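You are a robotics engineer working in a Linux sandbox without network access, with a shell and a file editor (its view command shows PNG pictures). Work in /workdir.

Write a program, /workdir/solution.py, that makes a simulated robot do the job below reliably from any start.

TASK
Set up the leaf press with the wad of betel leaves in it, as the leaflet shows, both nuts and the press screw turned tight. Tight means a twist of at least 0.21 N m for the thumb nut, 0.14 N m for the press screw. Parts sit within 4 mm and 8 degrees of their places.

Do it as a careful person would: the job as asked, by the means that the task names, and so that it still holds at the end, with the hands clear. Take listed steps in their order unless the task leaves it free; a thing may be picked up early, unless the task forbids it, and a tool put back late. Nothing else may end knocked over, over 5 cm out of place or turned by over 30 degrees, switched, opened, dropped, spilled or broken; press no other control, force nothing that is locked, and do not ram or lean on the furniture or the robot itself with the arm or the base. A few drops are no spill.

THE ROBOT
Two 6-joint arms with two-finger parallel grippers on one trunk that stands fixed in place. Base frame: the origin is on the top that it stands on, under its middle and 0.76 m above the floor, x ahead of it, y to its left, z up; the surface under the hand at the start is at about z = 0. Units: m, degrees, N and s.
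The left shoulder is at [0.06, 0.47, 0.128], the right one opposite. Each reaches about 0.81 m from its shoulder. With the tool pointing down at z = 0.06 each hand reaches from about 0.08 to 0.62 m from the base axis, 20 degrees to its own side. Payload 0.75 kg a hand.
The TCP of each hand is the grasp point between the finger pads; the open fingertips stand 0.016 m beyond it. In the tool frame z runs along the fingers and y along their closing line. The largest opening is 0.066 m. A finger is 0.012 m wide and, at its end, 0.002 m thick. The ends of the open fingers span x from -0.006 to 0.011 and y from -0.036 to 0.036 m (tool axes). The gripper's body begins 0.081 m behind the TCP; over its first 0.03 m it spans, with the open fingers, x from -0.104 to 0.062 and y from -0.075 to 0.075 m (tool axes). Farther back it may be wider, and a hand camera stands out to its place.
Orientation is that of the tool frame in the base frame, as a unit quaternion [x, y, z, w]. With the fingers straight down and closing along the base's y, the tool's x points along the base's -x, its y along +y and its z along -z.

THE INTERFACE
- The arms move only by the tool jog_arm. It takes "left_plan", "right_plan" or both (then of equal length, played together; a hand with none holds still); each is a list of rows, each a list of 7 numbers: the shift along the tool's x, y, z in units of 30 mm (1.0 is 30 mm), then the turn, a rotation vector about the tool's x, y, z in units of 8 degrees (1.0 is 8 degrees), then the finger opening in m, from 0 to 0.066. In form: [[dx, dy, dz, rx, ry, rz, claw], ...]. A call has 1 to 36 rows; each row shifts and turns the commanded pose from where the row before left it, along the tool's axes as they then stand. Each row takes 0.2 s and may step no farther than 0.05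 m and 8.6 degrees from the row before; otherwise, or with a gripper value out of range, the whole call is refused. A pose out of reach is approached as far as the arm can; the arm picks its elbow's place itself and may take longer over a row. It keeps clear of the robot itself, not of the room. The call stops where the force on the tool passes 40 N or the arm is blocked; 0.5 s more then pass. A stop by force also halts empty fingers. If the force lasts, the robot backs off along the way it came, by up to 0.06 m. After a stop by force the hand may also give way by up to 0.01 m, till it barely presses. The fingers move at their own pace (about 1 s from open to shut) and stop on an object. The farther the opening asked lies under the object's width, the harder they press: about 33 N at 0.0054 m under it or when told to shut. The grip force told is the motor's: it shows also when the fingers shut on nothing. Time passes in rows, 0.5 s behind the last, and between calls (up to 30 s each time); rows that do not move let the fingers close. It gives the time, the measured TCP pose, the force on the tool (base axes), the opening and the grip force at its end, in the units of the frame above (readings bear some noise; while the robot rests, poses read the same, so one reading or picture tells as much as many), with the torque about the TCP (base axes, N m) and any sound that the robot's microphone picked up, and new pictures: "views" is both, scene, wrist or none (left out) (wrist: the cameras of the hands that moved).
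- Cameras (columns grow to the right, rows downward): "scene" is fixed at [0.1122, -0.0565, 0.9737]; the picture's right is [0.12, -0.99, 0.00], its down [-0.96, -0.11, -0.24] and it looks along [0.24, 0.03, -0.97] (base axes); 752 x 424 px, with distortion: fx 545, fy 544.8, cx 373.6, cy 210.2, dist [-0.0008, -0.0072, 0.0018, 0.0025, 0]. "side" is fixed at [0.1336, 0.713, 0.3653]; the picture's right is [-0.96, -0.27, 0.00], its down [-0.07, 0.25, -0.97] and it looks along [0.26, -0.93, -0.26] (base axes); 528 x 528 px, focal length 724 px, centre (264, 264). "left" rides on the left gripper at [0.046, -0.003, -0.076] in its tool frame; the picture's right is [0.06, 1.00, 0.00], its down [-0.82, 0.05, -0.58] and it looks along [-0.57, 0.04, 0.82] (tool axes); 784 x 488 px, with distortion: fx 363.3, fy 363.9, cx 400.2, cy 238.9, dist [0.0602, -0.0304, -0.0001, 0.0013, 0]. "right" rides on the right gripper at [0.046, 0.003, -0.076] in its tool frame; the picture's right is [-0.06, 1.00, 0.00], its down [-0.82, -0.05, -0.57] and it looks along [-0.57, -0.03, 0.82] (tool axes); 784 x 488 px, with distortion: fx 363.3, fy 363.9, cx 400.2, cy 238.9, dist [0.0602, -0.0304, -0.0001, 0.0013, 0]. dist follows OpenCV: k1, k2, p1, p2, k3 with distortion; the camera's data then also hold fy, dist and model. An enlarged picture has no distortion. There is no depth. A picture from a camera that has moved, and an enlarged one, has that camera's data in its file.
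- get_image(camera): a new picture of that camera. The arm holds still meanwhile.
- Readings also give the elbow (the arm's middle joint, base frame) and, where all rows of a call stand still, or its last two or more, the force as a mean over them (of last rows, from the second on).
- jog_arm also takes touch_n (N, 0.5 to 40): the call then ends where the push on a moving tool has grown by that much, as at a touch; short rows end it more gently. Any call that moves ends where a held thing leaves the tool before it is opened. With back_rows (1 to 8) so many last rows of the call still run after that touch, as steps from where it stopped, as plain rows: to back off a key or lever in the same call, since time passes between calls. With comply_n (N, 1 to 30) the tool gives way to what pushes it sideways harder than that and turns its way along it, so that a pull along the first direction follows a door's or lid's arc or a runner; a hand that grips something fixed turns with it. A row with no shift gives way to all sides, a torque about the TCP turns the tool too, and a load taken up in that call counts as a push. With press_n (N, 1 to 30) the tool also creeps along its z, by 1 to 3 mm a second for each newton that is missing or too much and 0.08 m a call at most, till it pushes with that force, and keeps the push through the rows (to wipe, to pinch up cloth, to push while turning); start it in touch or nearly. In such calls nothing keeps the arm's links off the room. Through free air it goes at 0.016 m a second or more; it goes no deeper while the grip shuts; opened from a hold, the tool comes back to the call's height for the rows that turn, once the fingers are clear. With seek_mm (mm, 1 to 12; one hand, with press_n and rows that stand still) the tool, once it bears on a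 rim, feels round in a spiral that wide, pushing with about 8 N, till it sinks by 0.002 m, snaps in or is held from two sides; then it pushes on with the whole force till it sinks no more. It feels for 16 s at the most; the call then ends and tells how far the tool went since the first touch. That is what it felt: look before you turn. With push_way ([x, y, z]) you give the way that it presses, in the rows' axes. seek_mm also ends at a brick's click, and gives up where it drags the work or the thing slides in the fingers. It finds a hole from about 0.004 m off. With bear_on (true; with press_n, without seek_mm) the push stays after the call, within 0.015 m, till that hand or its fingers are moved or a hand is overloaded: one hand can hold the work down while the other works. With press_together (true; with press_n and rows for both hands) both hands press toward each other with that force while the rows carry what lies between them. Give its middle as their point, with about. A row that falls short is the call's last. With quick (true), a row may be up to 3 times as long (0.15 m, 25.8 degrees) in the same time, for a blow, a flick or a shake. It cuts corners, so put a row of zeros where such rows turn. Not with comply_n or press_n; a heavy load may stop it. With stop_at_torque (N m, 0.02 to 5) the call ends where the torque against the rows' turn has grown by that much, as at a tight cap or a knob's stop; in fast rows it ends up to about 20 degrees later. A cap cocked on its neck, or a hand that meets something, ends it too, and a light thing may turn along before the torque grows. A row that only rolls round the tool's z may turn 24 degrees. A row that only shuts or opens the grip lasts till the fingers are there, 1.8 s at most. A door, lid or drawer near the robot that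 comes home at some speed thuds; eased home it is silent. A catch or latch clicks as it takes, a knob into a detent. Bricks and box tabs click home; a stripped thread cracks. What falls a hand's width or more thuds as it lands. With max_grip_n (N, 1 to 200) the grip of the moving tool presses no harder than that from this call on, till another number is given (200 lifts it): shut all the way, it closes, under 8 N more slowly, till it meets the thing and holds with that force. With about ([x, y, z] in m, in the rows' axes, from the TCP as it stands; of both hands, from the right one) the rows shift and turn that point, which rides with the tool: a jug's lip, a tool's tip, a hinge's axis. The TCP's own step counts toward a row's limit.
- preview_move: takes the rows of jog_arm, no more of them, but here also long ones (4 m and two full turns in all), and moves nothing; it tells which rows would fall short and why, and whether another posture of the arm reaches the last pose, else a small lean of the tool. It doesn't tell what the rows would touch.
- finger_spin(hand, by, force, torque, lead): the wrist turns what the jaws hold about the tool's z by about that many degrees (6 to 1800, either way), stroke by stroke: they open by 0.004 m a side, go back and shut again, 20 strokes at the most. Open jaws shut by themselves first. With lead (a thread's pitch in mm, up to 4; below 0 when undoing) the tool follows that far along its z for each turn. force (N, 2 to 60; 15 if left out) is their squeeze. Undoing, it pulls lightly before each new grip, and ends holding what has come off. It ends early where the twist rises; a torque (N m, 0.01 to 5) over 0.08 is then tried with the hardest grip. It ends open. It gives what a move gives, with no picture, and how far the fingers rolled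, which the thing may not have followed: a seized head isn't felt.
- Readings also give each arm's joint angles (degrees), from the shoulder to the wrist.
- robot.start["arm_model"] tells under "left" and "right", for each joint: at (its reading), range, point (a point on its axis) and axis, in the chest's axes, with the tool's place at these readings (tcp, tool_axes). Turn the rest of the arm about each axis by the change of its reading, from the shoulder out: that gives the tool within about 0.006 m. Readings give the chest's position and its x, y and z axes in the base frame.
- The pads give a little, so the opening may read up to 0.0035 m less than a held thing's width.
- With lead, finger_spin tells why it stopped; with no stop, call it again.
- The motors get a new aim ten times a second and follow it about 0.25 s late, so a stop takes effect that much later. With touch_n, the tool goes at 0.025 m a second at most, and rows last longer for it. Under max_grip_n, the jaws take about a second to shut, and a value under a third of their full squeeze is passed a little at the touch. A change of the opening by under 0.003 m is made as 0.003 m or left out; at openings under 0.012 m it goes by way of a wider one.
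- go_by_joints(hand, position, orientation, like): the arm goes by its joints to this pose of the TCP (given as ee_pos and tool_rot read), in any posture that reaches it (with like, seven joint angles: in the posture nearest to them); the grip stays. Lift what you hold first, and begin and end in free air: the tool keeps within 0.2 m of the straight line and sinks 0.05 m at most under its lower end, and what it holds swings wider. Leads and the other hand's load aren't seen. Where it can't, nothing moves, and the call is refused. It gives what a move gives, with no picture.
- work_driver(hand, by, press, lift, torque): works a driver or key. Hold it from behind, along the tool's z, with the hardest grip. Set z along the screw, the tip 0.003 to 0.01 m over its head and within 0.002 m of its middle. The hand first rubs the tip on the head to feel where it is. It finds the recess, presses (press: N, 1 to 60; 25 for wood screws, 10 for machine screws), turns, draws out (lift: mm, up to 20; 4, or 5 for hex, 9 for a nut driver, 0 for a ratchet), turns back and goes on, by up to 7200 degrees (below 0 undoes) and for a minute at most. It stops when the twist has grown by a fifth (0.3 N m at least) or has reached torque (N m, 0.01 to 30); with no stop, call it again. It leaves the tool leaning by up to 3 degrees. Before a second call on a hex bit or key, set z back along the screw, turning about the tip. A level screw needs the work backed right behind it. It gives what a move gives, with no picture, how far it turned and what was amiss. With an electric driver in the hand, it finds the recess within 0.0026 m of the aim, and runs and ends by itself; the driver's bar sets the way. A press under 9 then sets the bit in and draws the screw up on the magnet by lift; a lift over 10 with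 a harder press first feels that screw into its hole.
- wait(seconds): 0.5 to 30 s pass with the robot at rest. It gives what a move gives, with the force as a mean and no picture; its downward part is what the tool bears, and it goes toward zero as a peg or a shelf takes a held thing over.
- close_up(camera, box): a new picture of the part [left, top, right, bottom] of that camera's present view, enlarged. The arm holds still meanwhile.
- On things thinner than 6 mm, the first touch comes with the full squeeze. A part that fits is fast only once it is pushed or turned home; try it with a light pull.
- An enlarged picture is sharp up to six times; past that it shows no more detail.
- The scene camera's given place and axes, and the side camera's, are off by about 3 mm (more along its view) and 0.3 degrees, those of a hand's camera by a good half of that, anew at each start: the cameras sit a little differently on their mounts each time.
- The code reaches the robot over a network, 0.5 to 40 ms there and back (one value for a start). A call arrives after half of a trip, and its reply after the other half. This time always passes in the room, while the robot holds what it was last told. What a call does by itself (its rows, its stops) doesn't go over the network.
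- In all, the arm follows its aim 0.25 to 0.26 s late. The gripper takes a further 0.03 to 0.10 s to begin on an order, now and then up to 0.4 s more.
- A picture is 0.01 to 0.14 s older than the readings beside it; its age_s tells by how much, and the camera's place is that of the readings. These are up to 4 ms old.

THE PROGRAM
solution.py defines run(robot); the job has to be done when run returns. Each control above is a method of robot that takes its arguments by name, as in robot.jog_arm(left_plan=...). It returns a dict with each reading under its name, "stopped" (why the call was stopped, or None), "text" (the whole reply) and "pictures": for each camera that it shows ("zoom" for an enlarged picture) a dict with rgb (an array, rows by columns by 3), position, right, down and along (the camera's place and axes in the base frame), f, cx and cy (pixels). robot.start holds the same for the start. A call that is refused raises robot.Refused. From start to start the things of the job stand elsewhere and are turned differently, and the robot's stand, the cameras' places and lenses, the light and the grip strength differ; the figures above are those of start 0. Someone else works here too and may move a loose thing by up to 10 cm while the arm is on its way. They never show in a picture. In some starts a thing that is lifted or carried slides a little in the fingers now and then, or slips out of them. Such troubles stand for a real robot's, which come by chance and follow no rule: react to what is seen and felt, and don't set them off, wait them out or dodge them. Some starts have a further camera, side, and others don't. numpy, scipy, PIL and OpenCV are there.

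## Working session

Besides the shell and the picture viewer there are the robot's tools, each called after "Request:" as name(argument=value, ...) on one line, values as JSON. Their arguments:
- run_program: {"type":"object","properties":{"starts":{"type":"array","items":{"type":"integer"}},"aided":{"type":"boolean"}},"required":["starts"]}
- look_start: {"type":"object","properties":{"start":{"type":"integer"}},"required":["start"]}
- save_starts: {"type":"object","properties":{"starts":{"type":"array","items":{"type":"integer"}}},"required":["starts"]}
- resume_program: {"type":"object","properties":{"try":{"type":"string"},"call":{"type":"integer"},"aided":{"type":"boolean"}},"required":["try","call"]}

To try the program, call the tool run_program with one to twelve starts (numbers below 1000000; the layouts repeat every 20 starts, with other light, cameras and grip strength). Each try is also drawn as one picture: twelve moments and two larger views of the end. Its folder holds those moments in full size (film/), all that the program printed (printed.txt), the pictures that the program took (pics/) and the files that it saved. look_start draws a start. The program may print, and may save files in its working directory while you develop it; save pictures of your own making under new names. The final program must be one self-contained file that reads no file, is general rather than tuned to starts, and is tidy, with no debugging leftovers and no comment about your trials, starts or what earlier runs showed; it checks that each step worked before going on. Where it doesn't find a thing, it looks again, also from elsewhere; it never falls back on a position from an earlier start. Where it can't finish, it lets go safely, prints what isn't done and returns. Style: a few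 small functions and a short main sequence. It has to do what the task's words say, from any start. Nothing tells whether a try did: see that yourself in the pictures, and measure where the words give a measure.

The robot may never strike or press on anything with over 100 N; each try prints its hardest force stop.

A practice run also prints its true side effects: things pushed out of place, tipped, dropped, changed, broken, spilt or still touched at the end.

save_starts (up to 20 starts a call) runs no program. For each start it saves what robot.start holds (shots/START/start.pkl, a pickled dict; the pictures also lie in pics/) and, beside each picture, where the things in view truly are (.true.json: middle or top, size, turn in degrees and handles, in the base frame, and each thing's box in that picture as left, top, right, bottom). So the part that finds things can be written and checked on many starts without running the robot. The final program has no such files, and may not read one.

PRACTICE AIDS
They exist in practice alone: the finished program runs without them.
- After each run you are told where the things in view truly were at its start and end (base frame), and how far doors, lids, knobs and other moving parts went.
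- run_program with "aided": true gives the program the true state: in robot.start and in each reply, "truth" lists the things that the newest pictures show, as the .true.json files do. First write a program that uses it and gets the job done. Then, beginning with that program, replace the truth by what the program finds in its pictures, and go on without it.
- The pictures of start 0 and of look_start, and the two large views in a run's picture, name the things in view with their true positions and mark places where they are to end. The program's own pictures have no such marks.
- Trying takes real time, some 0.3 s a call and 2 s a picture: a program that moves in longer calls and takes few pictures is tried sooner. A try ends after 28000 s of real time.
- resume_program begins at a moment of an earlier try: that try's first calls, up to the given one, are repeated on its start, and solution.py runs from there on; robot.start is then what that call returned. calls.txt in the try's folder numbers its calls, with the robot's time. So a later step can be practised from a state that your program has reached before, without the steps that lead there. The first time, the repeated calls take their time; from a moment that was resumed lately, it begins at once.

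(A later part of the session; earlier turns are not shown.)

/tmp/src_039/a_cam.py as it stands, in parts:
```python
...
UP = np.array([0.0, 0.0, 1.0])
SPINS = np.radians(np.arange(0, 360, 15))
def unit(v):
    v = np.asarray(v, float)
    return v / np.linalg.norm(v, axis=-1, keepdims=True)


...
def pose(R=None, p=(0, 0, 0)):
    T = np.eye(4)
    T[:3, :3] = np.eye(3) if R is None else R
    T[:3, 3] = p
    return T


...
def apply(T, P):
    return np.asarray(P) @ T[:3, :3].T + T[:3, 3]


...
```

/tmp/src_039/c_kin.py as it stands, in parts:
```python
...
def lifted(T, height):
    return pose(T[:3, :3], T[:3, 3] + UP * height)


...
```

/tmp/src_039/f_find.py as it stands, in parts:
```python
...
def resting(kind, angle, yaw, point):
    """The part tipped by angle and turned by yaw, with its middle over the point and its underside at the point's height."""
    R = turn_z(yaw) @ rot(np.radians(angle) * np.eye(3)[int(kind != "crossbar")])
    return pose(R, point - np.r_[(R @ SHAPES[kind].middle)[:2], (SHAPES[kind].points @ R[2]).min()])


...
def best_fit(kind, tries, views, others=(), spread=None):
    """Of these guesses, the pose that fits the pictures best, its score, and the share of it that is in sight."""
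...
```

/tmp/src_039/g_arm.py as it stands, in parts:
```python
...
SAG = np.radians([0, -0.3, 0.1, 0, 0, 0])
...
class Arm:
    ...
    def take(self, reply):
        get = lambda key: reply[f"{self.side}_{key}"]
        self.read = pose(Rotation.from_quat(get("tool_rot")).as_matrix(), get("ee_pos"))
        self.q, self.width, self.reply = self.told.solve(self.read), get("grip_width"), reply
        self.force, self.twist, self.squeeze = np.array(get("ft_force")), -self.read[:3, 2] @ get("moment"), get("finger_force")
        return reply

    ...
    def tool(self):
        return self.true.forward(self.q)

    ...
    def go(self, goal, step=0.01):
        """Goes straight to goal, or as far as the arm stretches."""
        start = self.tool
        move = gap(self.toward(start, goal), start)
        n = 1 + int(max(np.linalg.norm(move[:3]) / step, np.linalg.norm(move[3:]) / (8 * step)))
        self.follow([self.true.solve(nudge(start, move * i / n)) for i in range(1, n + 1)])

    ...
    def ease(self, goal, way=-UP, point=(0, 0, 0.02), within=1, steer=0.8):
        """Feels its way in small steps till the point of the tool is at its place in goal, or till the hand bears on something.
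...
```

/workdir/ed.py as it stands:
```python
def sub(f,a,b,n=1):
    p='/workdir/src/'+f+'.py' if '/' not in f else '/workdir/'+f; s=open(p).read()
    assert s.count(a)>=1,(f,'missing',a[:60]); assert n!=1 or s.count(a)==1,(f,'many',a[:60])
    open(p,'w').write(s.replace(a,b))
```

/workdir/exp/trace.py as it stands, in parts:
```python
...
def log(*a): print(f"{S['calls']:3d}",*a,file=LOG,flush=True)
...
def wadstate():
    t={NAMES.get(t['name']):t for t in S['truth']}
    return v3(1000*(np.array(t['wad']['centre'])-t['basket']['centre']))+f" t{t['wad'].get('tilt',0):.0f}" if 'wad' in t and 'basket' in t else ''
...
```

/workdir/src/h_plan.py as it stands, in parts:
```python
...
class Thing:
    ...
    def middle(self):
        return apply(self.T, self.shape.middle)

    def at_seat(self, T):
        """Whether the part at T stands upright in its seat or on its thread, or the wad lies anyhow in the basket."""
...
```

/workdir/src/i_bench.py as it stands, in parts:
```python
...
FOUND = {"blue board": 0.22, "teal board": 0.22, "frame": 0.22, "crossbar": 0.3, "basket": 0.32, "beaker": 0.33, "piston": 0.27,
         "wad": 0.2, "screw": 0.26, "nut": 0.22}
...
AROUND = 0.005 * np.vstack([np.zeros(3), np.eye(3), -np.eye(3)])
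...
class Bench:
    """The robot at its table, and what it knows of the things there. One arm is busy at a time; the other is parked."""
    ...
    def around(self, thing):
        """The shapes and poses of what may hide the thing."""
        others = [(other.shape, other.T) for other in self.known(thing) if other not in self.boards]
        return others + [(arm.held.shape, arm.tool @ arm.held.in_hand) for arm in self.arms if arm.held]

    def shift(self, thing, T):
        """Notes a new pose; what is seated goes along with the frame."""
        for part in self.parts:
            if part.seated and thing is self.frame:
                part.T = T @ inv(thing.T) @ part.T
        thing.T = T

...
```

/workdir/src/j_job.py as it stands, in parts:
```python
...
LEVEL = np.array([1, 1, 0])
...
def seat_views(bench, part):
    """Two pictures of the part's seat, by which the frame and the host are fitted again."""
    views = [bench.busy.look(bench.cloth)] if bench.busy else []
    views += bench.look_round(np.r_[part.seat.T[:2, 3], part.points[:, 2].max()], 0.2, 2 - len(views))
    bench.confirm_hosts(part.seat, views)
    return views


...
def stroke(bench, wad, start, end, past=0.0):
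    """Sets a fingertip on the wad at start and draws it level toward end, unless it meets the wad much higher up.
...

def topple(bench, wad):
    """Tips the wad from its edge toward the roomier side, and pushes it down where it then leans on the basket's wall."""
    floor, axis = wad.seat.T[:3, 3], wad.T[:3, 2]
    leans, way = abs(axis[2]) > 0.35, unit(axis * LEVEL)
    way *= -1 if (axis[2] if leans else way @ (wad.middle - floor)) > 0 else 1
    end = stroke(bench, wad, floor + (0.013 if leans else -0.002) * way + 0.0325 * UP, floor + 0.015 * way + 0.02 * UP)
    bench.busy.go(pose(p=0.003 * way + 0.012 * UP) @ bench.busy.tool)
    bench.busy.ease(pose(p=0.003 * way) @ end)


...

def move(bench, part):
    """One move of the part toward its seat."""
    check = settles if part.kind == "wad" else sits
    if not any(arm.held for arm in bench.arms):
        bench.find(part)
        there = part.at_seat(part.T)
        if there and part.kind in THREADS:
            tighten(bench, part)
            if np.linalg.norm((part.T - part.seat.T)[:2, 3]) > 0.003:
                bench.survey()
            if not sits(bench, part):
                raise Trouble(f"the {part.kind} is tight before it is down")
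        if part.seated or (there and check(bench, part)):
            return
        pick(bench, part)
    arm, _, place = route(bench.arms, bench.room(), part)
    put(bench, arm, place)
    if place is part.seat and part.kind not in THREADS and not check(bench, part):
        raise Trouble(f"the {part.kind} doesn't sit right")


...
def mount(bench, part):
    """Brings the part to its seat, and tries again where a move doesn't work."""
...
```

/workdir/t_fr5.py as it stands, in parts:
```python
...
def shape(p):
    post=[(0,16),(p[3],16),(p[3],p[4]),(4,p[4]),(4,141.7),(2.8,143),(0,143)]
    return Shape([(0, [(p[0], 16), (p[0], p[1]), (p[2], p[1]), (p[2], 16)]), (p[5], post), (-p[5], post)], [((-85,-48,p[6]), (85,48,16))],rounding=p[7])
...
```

Request:
resume_program(try="034_start91", call=132, aided=true)

```text
start 91: the program ran to its end; ended at 1108 s after 709 calls; force stops 0; side effects: none; picture: runs/049_start91/film.png
truly, at the start (base frame, m): leaf press frame middle [0.35, 0.033, 0.072], turned -88.0 degrees; juice beaker middle [0.213, 0.254, 0.034], turned -66.0 degrees; strainer basket middle [0.33, 0.25, 0.033], turned -90.0 degrees; betel leaf wad middle [0.403, 0.227, 0.017], turned 67.0 degrees; piston middle [0.472, 0.281, 0.03], turned -90.0 degrees; crossbar middle [0.242, -0.158, 0.021], turned 78.0 degrees; thumb nut middle [0.35, -0.098, 0.015], turned -117.0 degrees; thumb nut middle [0.301, -0.101, 0.015], turned -94.0 degrees; press screw middle [0.464, -0.144, 0.029], turned -29.0 degrees; strainer board middle [0.355, 0.25, 0.004], turned -90.0 degrees; crossbar board middle [0.338, -0.134, 0.017], turned -94.0 degrees; fresh betel leaf middle [0.397, 0.416, 0.005], its own corners [[0.359, 0.455,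 0.005], [0.345, 0.406, 0.006], [0.402, 0.39, 0.005], [0.416, 0.437, 0.004]], 100% lying open; steel cup of fennel seeds middle [0.38, -0.25, 0.02], turned -90.0 degrees; fresh betel leaf middle [0.321, 0.455, 0.005], its own corners [[0.297, 0.398, 0.004], [0.355, 0.404, 0.005], [0.325, 0.52, 0.004], [0.321, 0.52, 0.004]], 100% lying open; steel thali middle [0.37, 0.46, 0.012], turned -90.0 degrees; leaflet middle [0.632, 0.012, 0.133], turned -89.0 degrees
truly, at the end (base frame, m): leaf press frame middle [0.35, 0.033, 0.072], turned -88.0 degrees; juice beaker middle [0.349, 0.033, 0.042], turned -108.0 degrees; strainer basket middle [0.349, 0.032, 0.063], turned -110.0 degrees; betel leaf wad middle [0.35, 0.031, 0.051], turned 36.0 degrees; piston middle [0.472, 0.281, 0.03], turned -90.0 degrees; crossbar middle [0.242, -0.158, 0.021], turned 78.0 degrees; thumb nut middle [0.35, -0.098, 0.015], turned -117.0 degrees; thumb nut middle [0.301, -0.101, 0.015], turned -94.0 degrees; press screw middle [0.464, -0.144, 0.029], turned -29.0 degrees; crossbar board middle [0.338, -0.134, 0.017], turned -94.0 degrees; side plate middle [0.31, -0.535, 0.01], turned -90.0 degrees; steel cup of fennel seeds middle [0.38, -0.25, 0.02], turned -90.0 degrees; leaflet middle [0.632, 0.012, 0.133], turned -89.0 degrees; strainer board middle [0.355, 0.25, 0.004], turned -90.0 degrees; steel cup of rock sugar middle [0.47, -0.255, 0.02], turned -90.0 degrees; steel cup of cardamom pods middle [0.415, -0.335, 0.02], turned -90.0 degrees
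Trying again: no finger gets into the basket.
Trying again: no way to bring the wad to its place.
Trying again: no way to bring the wad to its place.
dev cap
```

```bash
cd /workdir && SKIP="fit place\|survey\|travel" W=170 ./lg 049_start91 132 330 | head -70
```

```text
132 === MOUNT wad t 0 cpu 0s
134   look l look_at learnt [-0.1 -0.4 -0.3][-0.1 -0.0 0.1] | wad [349, 40, 60] y20 t82
136   look l look_at learnt [0.8 0.6 -0.1][0.2 -0.4 -0.3] | wad [349, 40, 60] y20 t82
136    fit confirm nut 0.62/1.00 [0.2 -3.9 1.5][-7.9 -1.7 0.4] 1
136  inspect wad 0.19 0.17 0.05 0.04 best [344.9 31.1 42.5] t0 y92 lost: []
137   look l seat_views learnt [0.6 -0.3 0.4][-0.1 -0.1 0.0] | wad [349, 40, 60] y20 t82
139   look l look_at learnt [-0.6 0.1 -0.5][0.1 0.1 0.1] | wad [349, 40, 60] y20 t82
139    fit settles wad 0.16/1.00 [-1.7 3.2 1.9][-0.0 0.0 0.1] 1
139    fit settles wad 0.22/1.00 [8.0 -3.2 2.9][0.0 -0.0 122.8] 120
142   look r look_at learnt [-11.4 -7.0 4.9][3.2 2.8 0.1] | wad [349, 40, 60] y20 t82
144   look r stroke learnt [1.2 -2.8 -2.5][-0.2 -0.1 0.1] | wad [349, 40, 60] y20 t82
154   ease left -0.9 [0.4 0.3 0.9][0.1 -0.2 -0.0] 30.2/2.3/3 24.3/1.8/2 15.7/0.8/1 11.9/1.1/1 3.5/1.2/1 0.0/1.7/1 3.7/1.3/-4 6.9/2.6/-1 1.5/0.8/2 -0.9/0.5/4
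157   ease left 0.1 [-0.1 0.2 -0.1][0.0 -0.1 -0.1] 2.4/0.4/2 1.1/0.3/3 0.1/0.2/2
158  STROKE [-1.0 5.0 -3.0] t82 asked [1.1 -1.7 -12.5] F [5.9 11.0 -0.7]
164   ease left -0.1 [1.3 0.5 0.1][0.2 -0.4 0.1] 13.5/0.3/0 12.4/1.7/3 7.1/1.8/2 1.6/0.6/3 -0.1/1.4/-2
166   look r seat_views learnt [-0.2 0.2 -0.1][-0.0 -0.0 0.0] | wad [349, 40, 60] y20 t82
168   look r look_at learnt [-0.1 0.4 0.4][-0.0 -0.0 -0.0] | wad [349, 40, 60] y20 t82
168    fit settles wad 0.05/0.43 [-2.3 -1.3 -0.1][-0.0 -0.0 0.0] 1
168    fit settles wad 0.19/0.40 [10.6 4.1 -0.7][-0.0 -0.0 127.6] 120
170   look r stroke learnt [-0.7 0.6 -0.5][-0.1 0.3 -0.0] | wad [349, 40, 60] y20 t82
177   ease left -0.3 [0.2 0.7 0.3][0.3 -0.1 -0.4] 28.5/0.6/1 21.5/1.0/2 16.7/0.8/2 10.8/1.6/2 7.7/0.8/2 1.0/0.4/1 -0.3/0.7/2
178   ease left 0.5 [-0.2 0.2 -0.5][0.1 0.1 -0.2] 0.5/0.3/2
179  STROKE [-1.0 5.0 -3.0] t82 asked [1.2 -1.6 -12.5] F [7.2 12.4 0.5]
185   ease left 0.3 [0.9 -0.7 -0.3][0.1 -0.3 -0.0] 18.5/1.2/2 16.8/0.5/3 11.1/0.6/3 4.5/0.8/3 0.3/1.1/2
187   look r seat_views learnt [0.0 -0.1 0.1][0.0 0.0 -0.0] | wad [349, 39, 59] y20 t90
189   look r look_at learnt [1.3 0.2 0.3][0.0 0.0 -0.1] | wad [349, 39, 59] y20 t90
189    fit settles wad 0.05/0.40 [2.5 1.2 -0.8][-0.0 0.0 -0.0] 1
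189    fit settles wad 0.20/0.53 [5.1 -0.4 -0.2][-0.0 0.0 98.6] 120
191   look r stroke learnt [0.2 0.3 0.4][-0.0 -0.2 0.1] | wad [349, 39, 59] y20 t90
199   ease left -2.1 [-0.9 -0.2 2.1][-0.1 0.1 0.1] 33.9/2.3/2 25.7/0.3/1 18.4/1.5/2 13.9/0.8/1 6.5/0.8/3 2.0/0.4/3 1.5/1.4/-2 -2.1/0.9/3
201   ease left 0.9 [-0.8 -0.2 -0.9][0.0 0.0 0.1] 3.6/1.1/2 0.9/0.8/1
202  STROKE [-2.0 5.0 -4.0] t90 asked [0.3 -2.0 -12.5] F [7.1 12.9 0.0]
208   ease left 0.4 [1.1 -0.8 -0.4][-0.1 -0.4 -0.2] 17.9/0.6/0 13.6/0.7/3 10.5/0.8/4 3.9/1.1/4 0.4/1.3/2
210   look r seat_views learnt [-0.1 0.1 -0.2][-0.0 -0.0 -0.0] | wad [350, 37, 59] y21 t90
212   look r look_at learnt [-0.3 0.1 0.2][0.0 -0.1 -0.0] | wad [350, 37, 59] y21 t90
212    fit confirm basket 0.52/0.83 [0.7 -1.0 -0.1][-0.0 0.0 -0.0] 1
212    fit settles wad 0.13/0.42 [-3.8 1.7 0.1][0.0 0.0 -0.0] 1
212    fit settles wad 0.17/0.53 [-2.2 -2.2 -2.2][0.0 -0.0 30.3] 120
215   look l stroke learnt [-0.5 -0.6 -0.3][-0.1 0.1 -0.1] | wad [350, 37, 59] y21 t90
222   ease left -1.0 [1.1 0.4 1.0][0.0 -0.1 -0.0] 32.5/0.2/4 24.1/0.9/2 18.8/0.6/2 11.8/0.6/2 6.7/2.1/3 1.5/0.2/3 -1.0/1.1/2
224   ease left -0.1 [1.2 0.3 0.1][0.2 -0.0 -0.1] 2.4/1.2/3 -0.1/1.2/3
225  STROKE [-1.0 4.0 -4.0] t90 asked [-1.7 -1.0 -12.5] F [0.5 -0.3 1.6]
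231   ease left 0.9 [-0.9 0.2 -0.9][-0.1 0.1 0.1] 17.0/0.8/0 14.9/0.9/4 6.9/0.2/0 3.6/1.3/2 0.9/0.9/3
233   look l seat_views learnt [0.2 0.0 0.2][-0.1 0.0 0.1] | wad [351, 37, 59] y23 t90
235   look l look_at learnt [-0.3 -0.0 0.3][-0.0 0.0 -0.1] | wad [351, 37, 59] y23 t90
235    fit settles wad 0.15/0.47 [2.2 -2.4 -0.4][0.0 0.0 -0.0] 1
235    fit settles wad 0.23/0.54 [9.8 -4.7 6.6][-38.5 26.5 105.8] 120
238   look r stroke learnt [-0.6 -0.0 -0.2][0.1 0.3 -0.1] | wad [351, 37, 59] y23 t90
244   ease left -1.4 [0.7 0.6 1.4][0.0 -0.1 -0.3] 32.2/0.2/2 27.5/0.7/1 16.8/0.2/1 10.0/0.7/2 8.2/1.1/2 -1.4/0.9/2
251   ease left 1.4 [0.3 -1.5 -1.4][-0.5 0.3 -0.4] 2.9/0.6/4 2.4/0.6/5 1.8/0.7/7 1.8/1.3/5 1.9/1.6/7 1.7/1.6/7 1.4/1.6/9
252  STROKE [-1.0 4.0 -4.0] t90 asked [6.1 -15.9 -12.5] F [5.1 9.8 5.6]
257   ease left 0.9 [0.8 -0.2 -0.9][-0.0 -0.3 0.1] 12.7/1.1/2 9.0/1.4/4 2.0/0.6/3 0.9/0.8/3
259   look r seat_views learnt [0.1 -0.2 -0.2][-0.1 0.0 0.0] | wad [350, 35, 59] y22 t90
261   look r look_at learnt [0.6 0.1 -0.0][0.0 -0.1 0.1] | wad [350, 35, 59] y22 t90
261    fit confirm basket 0.51/0.83 [-1.1 -1.9 -0.0][-0.0 -0.0 0.0] 1
261    fit settles wad 0.07/0.43 [0.2 1.2 -1.0][-0.0 -0.0 0.0] 1
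261    fit settles wad 0.19/0.57 [-0.4 1.5 1.6][0.0 -0.0 18.1] 120
264   look l stroke learnt [0.2 0.1 -0.3][0.0 0.0 0.1] | wad [350, 35, 59] y22 t90
271   ease left -0.5 [-0.0 -1.0 0.5][-0.2 -0.0 0.2] 28.4/2.4/2 22.6/0.5/3 17.2/1.5/2 10.4/1.1/1 6.7/0.4/2 3.4/0.6/3 -0.5/1.0/2
273   ease left 0.7 [-0.8 0.9 -0.7][0.1 0.0 0.1] 2.0/0.5/3 0.7/1.2/3
274  STROKE [-1.0 4.0 -4.0] t90 asked [-1.9 -0.6 -12.5] F [6.4 -11.7 0.9]
280   ease left 0.8 [0.1 0.4 -0.8][0.1 -0.1 0.1] 17.9/0.8/1 15.1/0.5/2 8.3/0.2/2 1.9/0.5/1 0.8/0.4/3
282   look l seat_views learnt [-0.0 -0.1 0.1][0.0 -0.0 -0.0] | wad [350, 35, 59] y20 t90
284   look l look_at learnt [0.2 0.2 0.1][0.1 -0.1 -0.0] | wad [350, 35, 59] y20 t90
284    fit settles wad 0.14/0.36 [-2.8 0.1 -0.1][0.0 -0.0 -0.0] 1
284    fit settles wad 0.24/0.47 [5.6 11.5 5.2][24.9 34.6 -68.5] 120
284 PRINT Trying again: no finger gets into the basket.
286   fingers back_off 76 -> 65.9 0.0 [0.1 0.1 -0.1][0.1 -0.1 -0.0]
297   look l look_at learnt [-0.3 -0.2 0.0][-0.0 0.0 0.0] | wad [350, 35, 59] y20 t90
299   look l look_at learnt [0.5 0.1 -0.4][0.0 -0.1 -0.0] | wad [350, 35, 59] y20 t90
```

```bash
cd /workdir && head -3 runs/049_start91/calls.txt; sed -n '130,136p;228,240p' runs/049_start91/calls.txt | cut -c1-150; ls runs/049_start91/pics | head -60 | tr '\n' ' '; SKIP="fit place\|survey\|travel\|look\|ease\|confirm\|fingers" W=170 ./lg 049_start91 284 900 | head -70
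```

```text
1 3.8 s jog_arm
2 8.1 s jog_arm
3 8.1 s get_image
130 199.6 s jog_arm
131 201.1 s jog_arm
132 201.1 s get_image
133 204.6 s jog_arm
134 204.6 s get_image
135 212.6 s jog_arm
136 212.6 s get_image
228 339.9 s jog_arm
229 340.8 s jog_arm
230 341.5 s jog_arm
231 342.2 s jog_arm
232 343.9 s jog_arm
233 343.9 s get_image
234 347.5 s jog_arm
235 347.5 s get_image
236 356.0 s jog_arm
237 362.5 s jog_arm
238 362.5 s get_image
239 363.6 s jog_arm
240 364.3 s jog_arm
155_left.json 155_left.png 157_left.json 157_left.png 160_left.json 160_left.png 161_left.json 161_left.png 163_left.json 163_left.png 167_right.json 167_right.png 169_right.json 169_right.png 193_right.json 193_right.png 195_right.json 195_right.png 197_right.json 197_right.png 215_right.json 215_right.png 218_right.json 218_right.png 220_right.json 220_right.png 240_right.json 240_right.png 242_right.json 242_right.png 246_left.json 246_left.png 265_left.json 265_left.png 267_left.json 267_left.png 271_right.json 271_right.png 292_right.json 292_right.png 295_right.json 295_right.png 298_left.json 298_left.png 317_left.json 317_left.png 319_left.json 319_left.png 325_scene.json 325_scene.png 326_zoom.json 326_zoom.png 327_zoom.json 327_zoom.png 328_zoom.json 328_zoom.png 329_zoom.json 329_zoom.png 330_zoom.json 330_zoom.png 284    fit settles wad 0.14/0.36 [-2.8 0.1 -0.1][0.0 -0.0 -0.0] 1
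284    fit settles wad 0.24/0.47 [5.6 11.5 5.2][24.9 34.6 -68.5] 120
284 PRINT Trying again: no finger gets into the basket.
299  inspect wad 0.30 0.07 0.07 0.06 best [344.6 36.5 58.0] t90 y-33 lost: []
302    fit settles wad 0.17/0.39 [-2.1 0.7 -0.2][-0.0 -0.0 -0.0] 1
302    fit settles wad 0.29/0.50 [8.9 11.1 0.2][0.0 -0.0 -96.7] 120
317  STROKE [-1.0 3.0 -4.0] t90 asked [0.2 2.0 -12.5] F [5.1 -8.2 4.6]
326    fit settles wad 0.15/1.00 [-3.6 -2.4 -0.1][0.0 0.0 0.1] 1
326    fit settles wad 0.19/1.00 [0.5 4.6 -2.2][0.0 0.0 -56.0] 120
340  STROKE [-1.0 0.0 -4.0] t90 asked [-1.1 1.7 -12.5] F [5.8 -10.5 -0.5]
350    fit settles wad 0.14/0.40 [-1.4 0.3 -1.2][-0.0 0.0 -0.0] 1
350    fit settles wad 0.20/0.49 [6.1 8.0 0.6][0.0 0.0 -91.1] 120
363  STROKE [-1.0 1.0 -4.0] t90 asked [0.0 2.0 -12.5] F [5.5 -10.3 -0.9]
373    fit settles wad 0.11/0.65 [2.1 -2.5 2.3][0.0 -0.0 0.1] 1
373    fit settles wad 0.24/0.65 [8.3 -9.8 6.2][-34.3 29.4 94.2] 120
388  STROKE [-1.0 0.0 -4.0] t90 asked [-2.6 16.8 -12.5] F [5.1 -9.1 2.4]
399    fit settles wad 0.12/0.49 [-0.8 0.5 -0.4][0.0 0.0 0.0] 1
399    fit settles wad 0.15/0.51 [0.6 -7.9 5.7][-32.9 30.3 90.5] 120
415  STROKE [2.0 2.0 -4.0] t90 asked [1.4 -16.9 -12.5] F [4.6 12.2 2.2]
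425    fit settles wad 0.10/0.45 [-0.1 1.5 -1.7][-0.0 -0.0 -0.0] 1
425    fit settles wad 0.23/0.62 [2.1 11.5 0.5][-0.0 -0.0 -55.5] 120
445  STROKE [1.0 3.0 -4.0] t90 asked [-1.1 1.6 -12.5] F [5.1 -8.0 2.4]
454    fit settles wad 0.13/0.46 [0.4 2.2 -1.1][-0.0 0.0 -0.1] 1
454    fit settles wad 0.17/0.53 [9.8 9.3 -0.2][0.0 0.0 -93.7] 120
466  STROKE [1.0 2.0 -4.0] t90 asked [0.1 2.0 -12.5] F [5.6 -8.6 0.0]
476    fit settles wad 0.14/0.84 [0.2 -1.7 2.2][0.0 -0.0 0.1] 1
476    fit settles wad 0.19/0.81 [5.8 4.7 0.5][0.0 0.0 -68.8] 120
498  STROKE [1.0 1.0 -4.0] t90 asked [-0.7 1.9 -12.5] F [6.0 -10.0 -0.6]
504  SETTLES False seen [1.5 -1.6 17.4] true [1.0 1.0 -4.0] t90
504 PRINT Trying again: no way to bring the wad to its place.
519  inspect wad 0.18 0.12 0.07 0.06 best [346.2 32.9 57.3] t50 y-75 lost: []
522    fit settles wad 0.21/0.48 [-3.4 -2.9 -1.2][0.0 -0.0 0.1] 1
522    fit settles wad 0.28/0.48 [11.3 7.7 -2.2][-0.0 -0.0 -125.2] 120
533  STROKE [0.0 1.0 -4.0] t90 asked [1.2 1.6 -12.5] F [7.9 -11.2 1.7]
543    fit settles wad 0.15/0.49 [-1.8 -2.6 3.4][-0.0 -0.0 0.0] 1
543    fit settles wad 0.24/0.46 [10.2 -1.3 1.8][-0.0 0.0 168.6] 120
555  STROKE [-3.0 -1.0 -4.0] t90 asked [2.0 -0.4 -12.5] F [-2.1 2.3 -0.2]
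564    fit settles wad 0.16/0.68 [-4.1 -3.4 2.6][-0.0 -0.0 0.1] 1
564    fit settles wad 0.24/0.75 [1.3 7.6 5.6][27.3 33.5 -74.9] 120
579  STROKE [-3.0 0.0 -4.0] t90 asked [-3.4 16.6 -12.5] F [6.5 -8.1 1.5]
589    fit settles wad 0.11/0.52 [-1.4 -5.6 -0.3][-0.0 -0.0 -0.1] 1
589    fit settles wad 0.26/0.58 [9.0 -10.2 5.2][-39.2 25.9 107.8] 120
603  STROKE [-1.0 0.0 -4.0] t90 asked [-6.7 15.6 -12.5] F [4.7 -8.8 2.8]
613    fit settles wad 0.12/0.49 [-1.0 -5.2 0.4][0.0 0.0 0.0] 1
613    fit settles wad 0.16/0.51 [3.9 1.6 -0.0][-0.0 -0.0 -33.9] 120
625  STROKE [1.0 0.0 -4.0] t90 asked [-1.7 1.1 -12.5] F [6.1 -8.3 -0.4]
635    fit settles wad 0.13/0.49 [1.4 -0.9 -1.4][-0.0 0.0 -0.1] 1
635    fit settles wad 0.25/0.57 [14.3 -8.4 5.1][-41.1 24.5 112.8] 120
652  STROKE [2.0 0.0 -4.0] t90 asked [-8.1 14.9 -12.5] F [4.3 -8.7 4.0]
661    fit settles wad 0.13/0.50 [-1.1 -3.7 1.2][-0.0 -0.0 0.1] 1
661    fit settles wad 0.26/0.57 [9.8 -9.7 5.9][-40.0 25.3 110.0] 120
676  STROKE [-1.0 -1.0 -4.0] t90 asked [-7.3 15.4 -12.5] F [4.2 -8.7 2.5]
686    fit settles wad 0.10/0.45 [1.8 -0.8 1.4][-0.0 0.0 0.0] 1
686    fit settles wad 0.24/0.57 [10.4 -10.3 5.9][-40.7 24.8 111.8] 120
701  STROKE [0.0 -1.0 -4.0] t90 asked [-7.8 15.1 -12.5] F [5.7 -9.2 3.5]
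707  SETTLES False seen [-0.5 -2.5 17.1] true [0.0 -1.0 -4.0] t90
707 PRINT Trying again: no way to bring the wad to its place.
722  inspect wad 0.27 0.05 0.05 0.05 best [348.6 19.3 60.2] t90 y118 lost: []
725    fit settles wad 0.17/0.58 [7.0 -3.2 0.2][-0.0 0.0 0.0] 1
725    fit settles wad 0.26/0.57 [1.1 -3.6 5.0][-7.8 39.5 21.3] 120
741  STROKE [0.0 -1.0 -4.0] t90 asked [-15.7 -6.4 -12.5] F [5.5 -5.7 4.3]
750    fit settles wad 0.11/0.39 [-1.1 -1.8 -1.2][-0.0 0.0 -0.0] 1
750    fit settles wad 0.21/0.57 [3.1 -2.5 3.7][-3.0 39.9 8.1] 120
764  STROKE [2.0 1.0 -4.0] t90 asked [-16.8 -2.5 -12.5] F [5.9 -9.8 0.8]
774    fit settles wad 0.10/0.46 [2.1 -3.9 -1.0][0.0 0.0 -0.0] 1
774    fit settles wad 0.17/0.57 [0.4 -6.0 7.9][-10.6 39.0 29.2] 120
788  STROKE [3.0 -2.0 -4.0] t90 asked [-14.7 -8.6 -12.5] F [7.5 11.7 1.3]
798    fit settles wad 0.11/0.32 [-4.8 2.6 0.7][-0.0 -0.0 0.0] 1
798    fit settles wad 0.15/0.37 [6.6 1.0 -3.0][-0.0 0.0 158.9] 120
811  STROKE [-2.0 3.0 -12.0] t180 asked [1.9 -0.7 -12.5] F [-7.5 9.4 -1.4]
```

```bash
cd /workdir && cat > e1.py <<'EOF'
import re
from ed import sub
s=open('src/j_job.py').read()
a,b=s.index('def topple('),s.index('def move(')
s=s[:a]+'''def topple(bench, wad, slide):
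    """Tips the wad from its edge toward the roomier side, and pushes it down where it then leans on the basket's wall.
    That takes all the room there is, so with slide it only draws the wad by its other brim to the nearer wall."""
    floor, way = wad.seat.T[:3, 3] + 0.0325 * UP, unit(wad.T[:3, 2] * LEVEL)
    off = way @ (wad.middle - floor)
    way, off = (-way, off) if off > 0 else (way, -off)
    if slide:
        stroke(bench, wad, floor + (0.006 - off) * way, floor - (0.003 + off / 2) * way)
    else:
        end = stroke(bench, wad, floor - 0.002 * way, floor + 0.015 * way - 0.0125 * UP)
        bench.busy.go(pose(p=0.003 * way + 0.012 * UP) @ bench.busy.tool)
        bench.busy.ease(pose(p=0.003 * way) @ end)


def settles(bench, wad):
    """Looks into the basket, lays the wad flat if it isn't, and draws it to the middle. False unless it then lies flat in there."""
    for count in range(10):
        views, home = seat_views(bench, wad), wad.seat.T
        on_edge = [resting("wad", 90, yaw, home[:3, 3] + shift) for yaw in SPINS[:12] for shift in AROUND if not shift[2]]
        flat, other = (best_fit("wad", tries, views, bench.around(wad)) for tries in ([home], on_edge))
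        T, score, _ = other if other[1] > 1.2 * flat[1] else flat
        if score < 0.55 * FOUND["wad"] or not wad.at_seat(T):
            return False
        if abs(T[2, 2]) < 0.7:
            wad.T = T
            topple(bench, wad, slide=count % 2)
        else:
            wad.T = pose(p=(apply(T, wad.shape.middle) - home[:3, 3]) * LEVEL) @ home
            way = ((home + wad.seat.host.seat.T) / 2 - wad.T)[:3, 3] * LEVEL
            if np.linalg.norm(way) < 0.0025 or wad.strokes == 5:
                wad.seated = True
                return True
            top, wad.strokes = apply(home, (0.0182 - 0.0007 * wad.strokes) * UP), wad.strokes + 1
            stroke(bench, wad, top - way / 2, top + way / 2, past=0.005)
        bench.busy.go(lifted(bench.busy.tool, 0.045))
    return False


'''+s[b:]
open('src/j_job.py','w').write(s)
EOF
./py e1.py; cat > exp/wadonly.py <<'EOF'
def only_wad(B):
    w=_steps(B)[2]; w.seated=False; w.T=w.seat.T
    return [w]
def _run(robot):
    S['pcap']=1
    b=Bench(robot); parts=only_wad(b)
    if globals().get('LATER'):
        for a in b.arms: a.take(robot.start); a.lead=SAG; a.aim=a.q+a.lead
        b.busy=min(b.arms,key=lambda a:abs(a.tool[1,3]))
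    for p in parts: mount(b,p)
    log('RESULT',wadstate())
    raise SystemError
EOF
./rs 034_start91 132 exp/wadonly.py; SKIP="fit\|ease" W=120 ./lg 049_start91 498 520
```

```text
498  STROKE [1.0 1.0 -4.0] t90 asked [-0.7 1.9 -12.5] F [6.0 -10.0 -0.6]
504  SETTLES False seen [1.5 -1.6 17.4] true [1.0 1.0 -4.0] t90
504 PRINT Trying again: no way to bring the wad to its place.
506   fingers back_off 76 -> 65.9 0.2 [-0.4 0.2 0.1][-0.0 0.1 0.1]
508   travel l use [250.0 470.0 270.0] tilt 0 miss [5.3 -1.3 0.0][0.7 0.5 0.0]
515  survey mount frame [350, 33, 72] y-88 t0; beaker [349, 34, 42] y-105 t0; basket [349, 36, 63] y-105 t0; wad [349, 3
516   travel l look_at [345.1 80.4 141.4] tilt 0 miss [3.2 -0.6 -0.2][-0.1 0.4 0.1]
517   look l look_at learnt [-0.9 -0.5 0.4][-0.2 0.1 -0.0] | wad [349, 37, 59] y10 t90
518   travel l look_at [395.6 78.9 122.7] tilt 17 miss [0.6 0.3 1.6][0.2 0.2 0.2]
519   look l look_at learnt [0.1 0.4 -0.0][0.0 0.0 0.1] | wad [349, 37, 59] y10 t90
519  inspect wad 0.18 0.12 0.07 0.06 best [346.2 32.9 57.3] t50 y-75 lost: []
520   look l seat_views learnt [0.6 -0.1 0.3][-0.1 -0.1 0.0] | wad [349, 37, 59] y10 t90
```

Request:
resume_program(try="034_start91", call=132, aided=true)

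```text
start 91: the program ran to its end; ended at 347 s after 95 calls; force stops 0; side effects: none; picture: runs/050_start91/film.png
truly, at the start (base frame, m): leaf press frame middle [0.35, 0.033, 0.072], turned -88.0 degrees; juice beaker middle [0.213, 0.254, 0.034], turned -66.0 degrees; strainer basket middle [0.33, 0.25, 0.033], turned -90.0 degrees; betel leaf wad middle [0.403, 0.227, 0.017], turned 67.0 degrees; piston middle [0.472, 0.281, 0.03], turned -90.0 degrees; crossbar middle [0.242, -0.158, 0.021], turned 78.0 degrees; thumb nut middle [0.35, -0.098, 0.015], turned -117.0 degrees; thumb nut middle [0.301, -0.101, 0.015], turned -94.0 degrees; press screw middle [0.464, -0.144, 0.029], turned -29.0 degrees; strainer board middle [0.355, 0.25, 0.004], turned -90.0 degrees; crossbar board middle [0.338, -0.134, 0.017], turned -94.0 degrees; fresh betel leaf middle [0.397, 0.416, 0.005], its own corners [[0.359, 0.455, 0.005], [0.345, 0.406, 0.006], [0.402, 0.39, 0.005], [0.416, 0.437, 0.004]], 100% lying open; steel cup of fennel seeds middle [0.38, -0.25, 0.02], turned -90.0 degrees; fresh betel leaf middle [0.321, 0.455, 0.005], its own corners [[0.297, 0.398, 0.004], [0.355, 0.404, 0.005], [0.325, 0.52, 0.004], [0.321, 0.52, 0.004]], 100% lying open; steel thali middle [0.37, 0.46, 0.012], turned -90.0 degrees; leaflet middle [0.632, 0.012, 0.133], turned -89.0 degrees
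truly, at the end (base frame, m): leaf press frame middle [0.35, 0.033, 0.072], turned -88.0 degrees; juice beaker middle [0.35, 0.032, 0.042], turned -107.0 degrees; strainer basket middle [0.35, 0.031, 0.063], turned -108.0 degrees; betel leaf wad middle [0.349, 0.03, 0.051], turned 21.0 degrees; piston middle [0.472, 0.281, 0.03], turned -90.0 degrees; crossbar middle [0.242, -0.158, 0.021], turned 78.0 degrees; thumb nut middle [0.35, -0.098, 0.015], turned -117.0 degrees; thumb nut middle [0.301, -0.101, 0.015], turned -94.0 degrees; press screw middle [0.464, -0.144, 0.029], turned -29.0 degrees; crossbar board middle [0.338, -0.134, 0.017], turned -94.0 degrees; side plate middle [0.31, -0.535, 0.01], turned -90.0 degrees; steel cup of fennel seeds middle [0.38, -0.25, 0.02], turned -90.0 degrees; leaflet middle [0.632, 0.012, 0.133], turned -89.0 degrees; strainer board middle [0.355, 0.25, 0.004], turned -90.0 degrees; steel cup of rock sugar middle [0.47, -0.255, 0.02], turned -90.0 degrees; steel cup of cardamom pods middle [0.415, -0.335, 0.02], turned -90.0 degrees
dev cap
```

```bash
cd /workdir && SKIP="fit place\|survey\|travel\|look\|confirm\|fingers" W=170 ./lg 050_start91 132 900 | head -70
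```

```text
132 === MOUNT wad t 0 cpu 0s
136  inspect wad 0.19 0.18 0.13 0.04 best [335.9 53.5 19.5] t90 y116 lost: []
139    fit settles wad 0.17/1.00 [-1.9 2.9 2.4][-0.0 0.0 0.1] 1
139    fit settles wad 0.19/0.94 [10.3 -2.4 -2.4][0.0 -0.0 109.7] 60
147   ease left 9.1 [-2.6 2.1 -9.1][0.9 0.5 -0.2] 33.0/1.4/2 27.3/1.2/3 21.1/0.6/2 14.8/0.4/2 11.0/1.7/6 9.1/3.3/9
147  STROKE [-1.0 5.0 -3.0] t82 asked [1.6 -3.4 0.0] F [3.6 -4.6 9.1]
151    fit settles wad 0.14/1.00 [-0.9 3.9 1.3][-0.0 0.0 0.1] 1
151    fit settles wad 0.16/1.00 [2.5 0.1 0.2][-0.0 0.0 20.1] 60
159   ease left 9.7 [-1.8 2.0 -9.7][0.7 0.3 -0.3] 29.4/1.4/1 24.9/1.5/2 20.8/1.1/2 15.3/1.6/3 12.1/1.7/4 9.7/2.7/10
159  STROKE [-1.0 6.0 -4.0] t86 asked [0.6 -4.5 0.0] F [3.7 -3.7 10.0]
163    fit settles wad 0.16/1.00 [-0.1 3.7 4.0][-0.0 0.0 0.2] 1
163    fit settles wad 0.17/1.00 [1.9 0.3 1.6][-0.0 0.0 30.4] 60
171   ease left 9.4 [-1.7 1.9 -9.4][0.6 0.6 0.2] 34.0/1.0/2 28.1/1.1/3 22.1/0.4/4 15.4/0.8/3 10.9/1.7/5 9.4/2.6/12
171  STROKE [-2.0 5.0 -4.0] t90 asked [-0.1 -4.2 0.0] F [3.5 -4.0 11.7]
175    fit settles wad 0.15/1.00 [0.4 3.1 3.1][-0.0 0.0 0.2] 1
175    fit settles wad 0.17/1.00 [15.8 2.3 2.7][0.0 -0.0 170.5] 60
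183   ease left 10.5 [-2.1 2.5 -10.5][0.7 0.6 -0.1] 31.9/2.4/1 24.2/1.6/1 21.6/1.8/2 15.4/0.8/3 11.8/1.1/6 10.5/3.3/11
183  STROKE [-2.0 5.0 -4.0] t90 asked [-0.6 -3.6 0.0] F [3.5 -3.5 11.3]
187    fit settles wad 0.10/0.74 [1.4 -1.2 0.1][-0.0 -0.0 -0.1] 1
187    fit settles wad 0.25/1.00 [11.0 -3.9 2.0][0.0 -0.0 111.1] 60
197   ease left 0.1 [-1.2 0.4 -0.1][-0.1 0.1 0.1] 13.1/3.3/2 11.0/1.7/3 6.1/1.3/-2 2.2/1.5/0 0.1/1.2/2
199   ease left 4.2 [-1.3 -0.3 -4.2][-0.4 0.3 -0.2] 5.0/1.0/1 4.2/1.3/6
200  STROKE [-1.0 4.0 -4.0] t90 asked [6.1 -15.9 -12.5] F [9.5 13.7 1.4]
205   ease left 1.6 [0.6 -0.5 -1.6][-0.2 -0.4 0.2] 12.8/0.9/1 10.3/0.4/3 3.5/1.0/3 1.6/0.8/9
209    fit settles wad 0.21/0.40 [0.5 -3.0 1.2][-0.0 0.0 0.1] 1
209    fit settles wad 0.19/0.43 [4.4 -11.9 -2.3][-0.0 0.0 62.2] 60
219   ease left 0.2 [-0.0 -0.0 -0.2][-0.0 -0.2 0.1] 29.9/1.1/3 26.5/0.8/3 21.1/0.7/3 14.7/0.3/3 8.6/0.7/3 2.9/0.3/2 0.2/0.0/3
222   ease left 2.9 [-0.5 0.8 -2.9][0.3 0.1 0.1] 4.1/0.4/5 3.4/0.8/9 2.9/0.9/11
223  STROKE [1.0 -4.0 -12.0] t0 asked [-0.3 4.1 0.0] F [5.6 -8.9 3.6]
227    fit settles wad 0.27/0.78 [-1.6 0.2 1.7][0.0 0.0 -0.0] 1
227    fit settles wad 0.20/0.84 [-2.7 -4.6 -1.8][-0.0 0.0 25.7] 60
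227  SETTLES True seen [-1.6 0.2 8.8] true [-1.0 -1.0 -12.0] t0
227 RESULT [-1.0 -1.0 -12.0] t0
227 DEV CAP
227 END cpu 36s mem 299
```

```bash
cd /workdir && cat > e1.py <<'EOF'
from ed import sub
sub('j_job', '''    """Sets a fingertip on the wad at start and draws it level toward end, unless it meets the wad much higher up.
    Gives the tool's pose for the fingertip at end."""''', '''    """Sets a fingertip on the wad at start and draws it level toward end.
    Gives the tool's pose for the fingertip at end, or None where it meets the wad much higher up."""''')
sub('j_job', '''    if arm.ease(lifted(first, 0.006), within=0.0015) < 0.003:
        arm.ease(first, steer=0.2)
        arm.go(pose(p=(end - start) * LEVEL) @ arm.tool, 0.002)
    return pose(p=end) @ tool''', '''    if arm.ease(lifted(first, 0.006), within=0.0015) > 0.003:
        return None
    arm.ease(first, steer=0.2)
    arm.go(pose(p=(end - start) * LEVEL) @ arm.tool, 0.002)
    return pose(p=end) @ tool''')
sub('j_job', '''    else:
        end = stroke(bench, wad, floor - 0.002 * way, floor + 0.015 * way - 0.0125 * UP)
''', '''    elif (end := stroke(bench, wad, floor - 0.002 * way, floor + 0.015 * way - 0.0125 * UP)) is not None:
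''')
sub('j_job', '''    for count in range(10):
        views, home''', '''    felt_high, slides = False, itertools.cycle((False, True))
    for _ in range(10):
        views, home''')
sub('j_job', "other if other[1] > 1.2 * flat[1] else flat", "other if felt_high or other[1] > 1.2 * flat[1] else flat")
sub('j_job', '''            wad.T = T
            topple(bench, wad, slide=count % 2)''', '''            wad.T, felt_high = T, False
            topple(bench, wad, next(slides))''')
sub('j_job', "if np.linalg.norm(way) < 0.0025 or wad.strokes == 5:", "if wad.strokes == 6 or (np.linalg.norm(way) < 0.0025 and (wad.strokes or other[1] < flat[1])):")
sub('j_job', "(0.0182 - 0.0007 * wad.strokes)", "(0.0182 - 0.0006 * wad.strokes)")
sub('j_job', "            stroke(bench, wad, top - way / 2, top + way / 2, past=0.005)", "            felt_high = stroke(bench, wad, top - way / 2, top + way / 2, past=0.005) is None")
EOF
./py e1.py; head -12 src/a_cam.py; python3 --version
```

```text
import copy
import functools

import numpy as np
import cv2
from scipy.optimize import least_squares
from scipy.spatial.transform import Rotation

UP = np.array([0.0, 0.0, 1.0])
SPINS = np.radians(np.arange(0, 360, 15))


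Python 3.13.15
```

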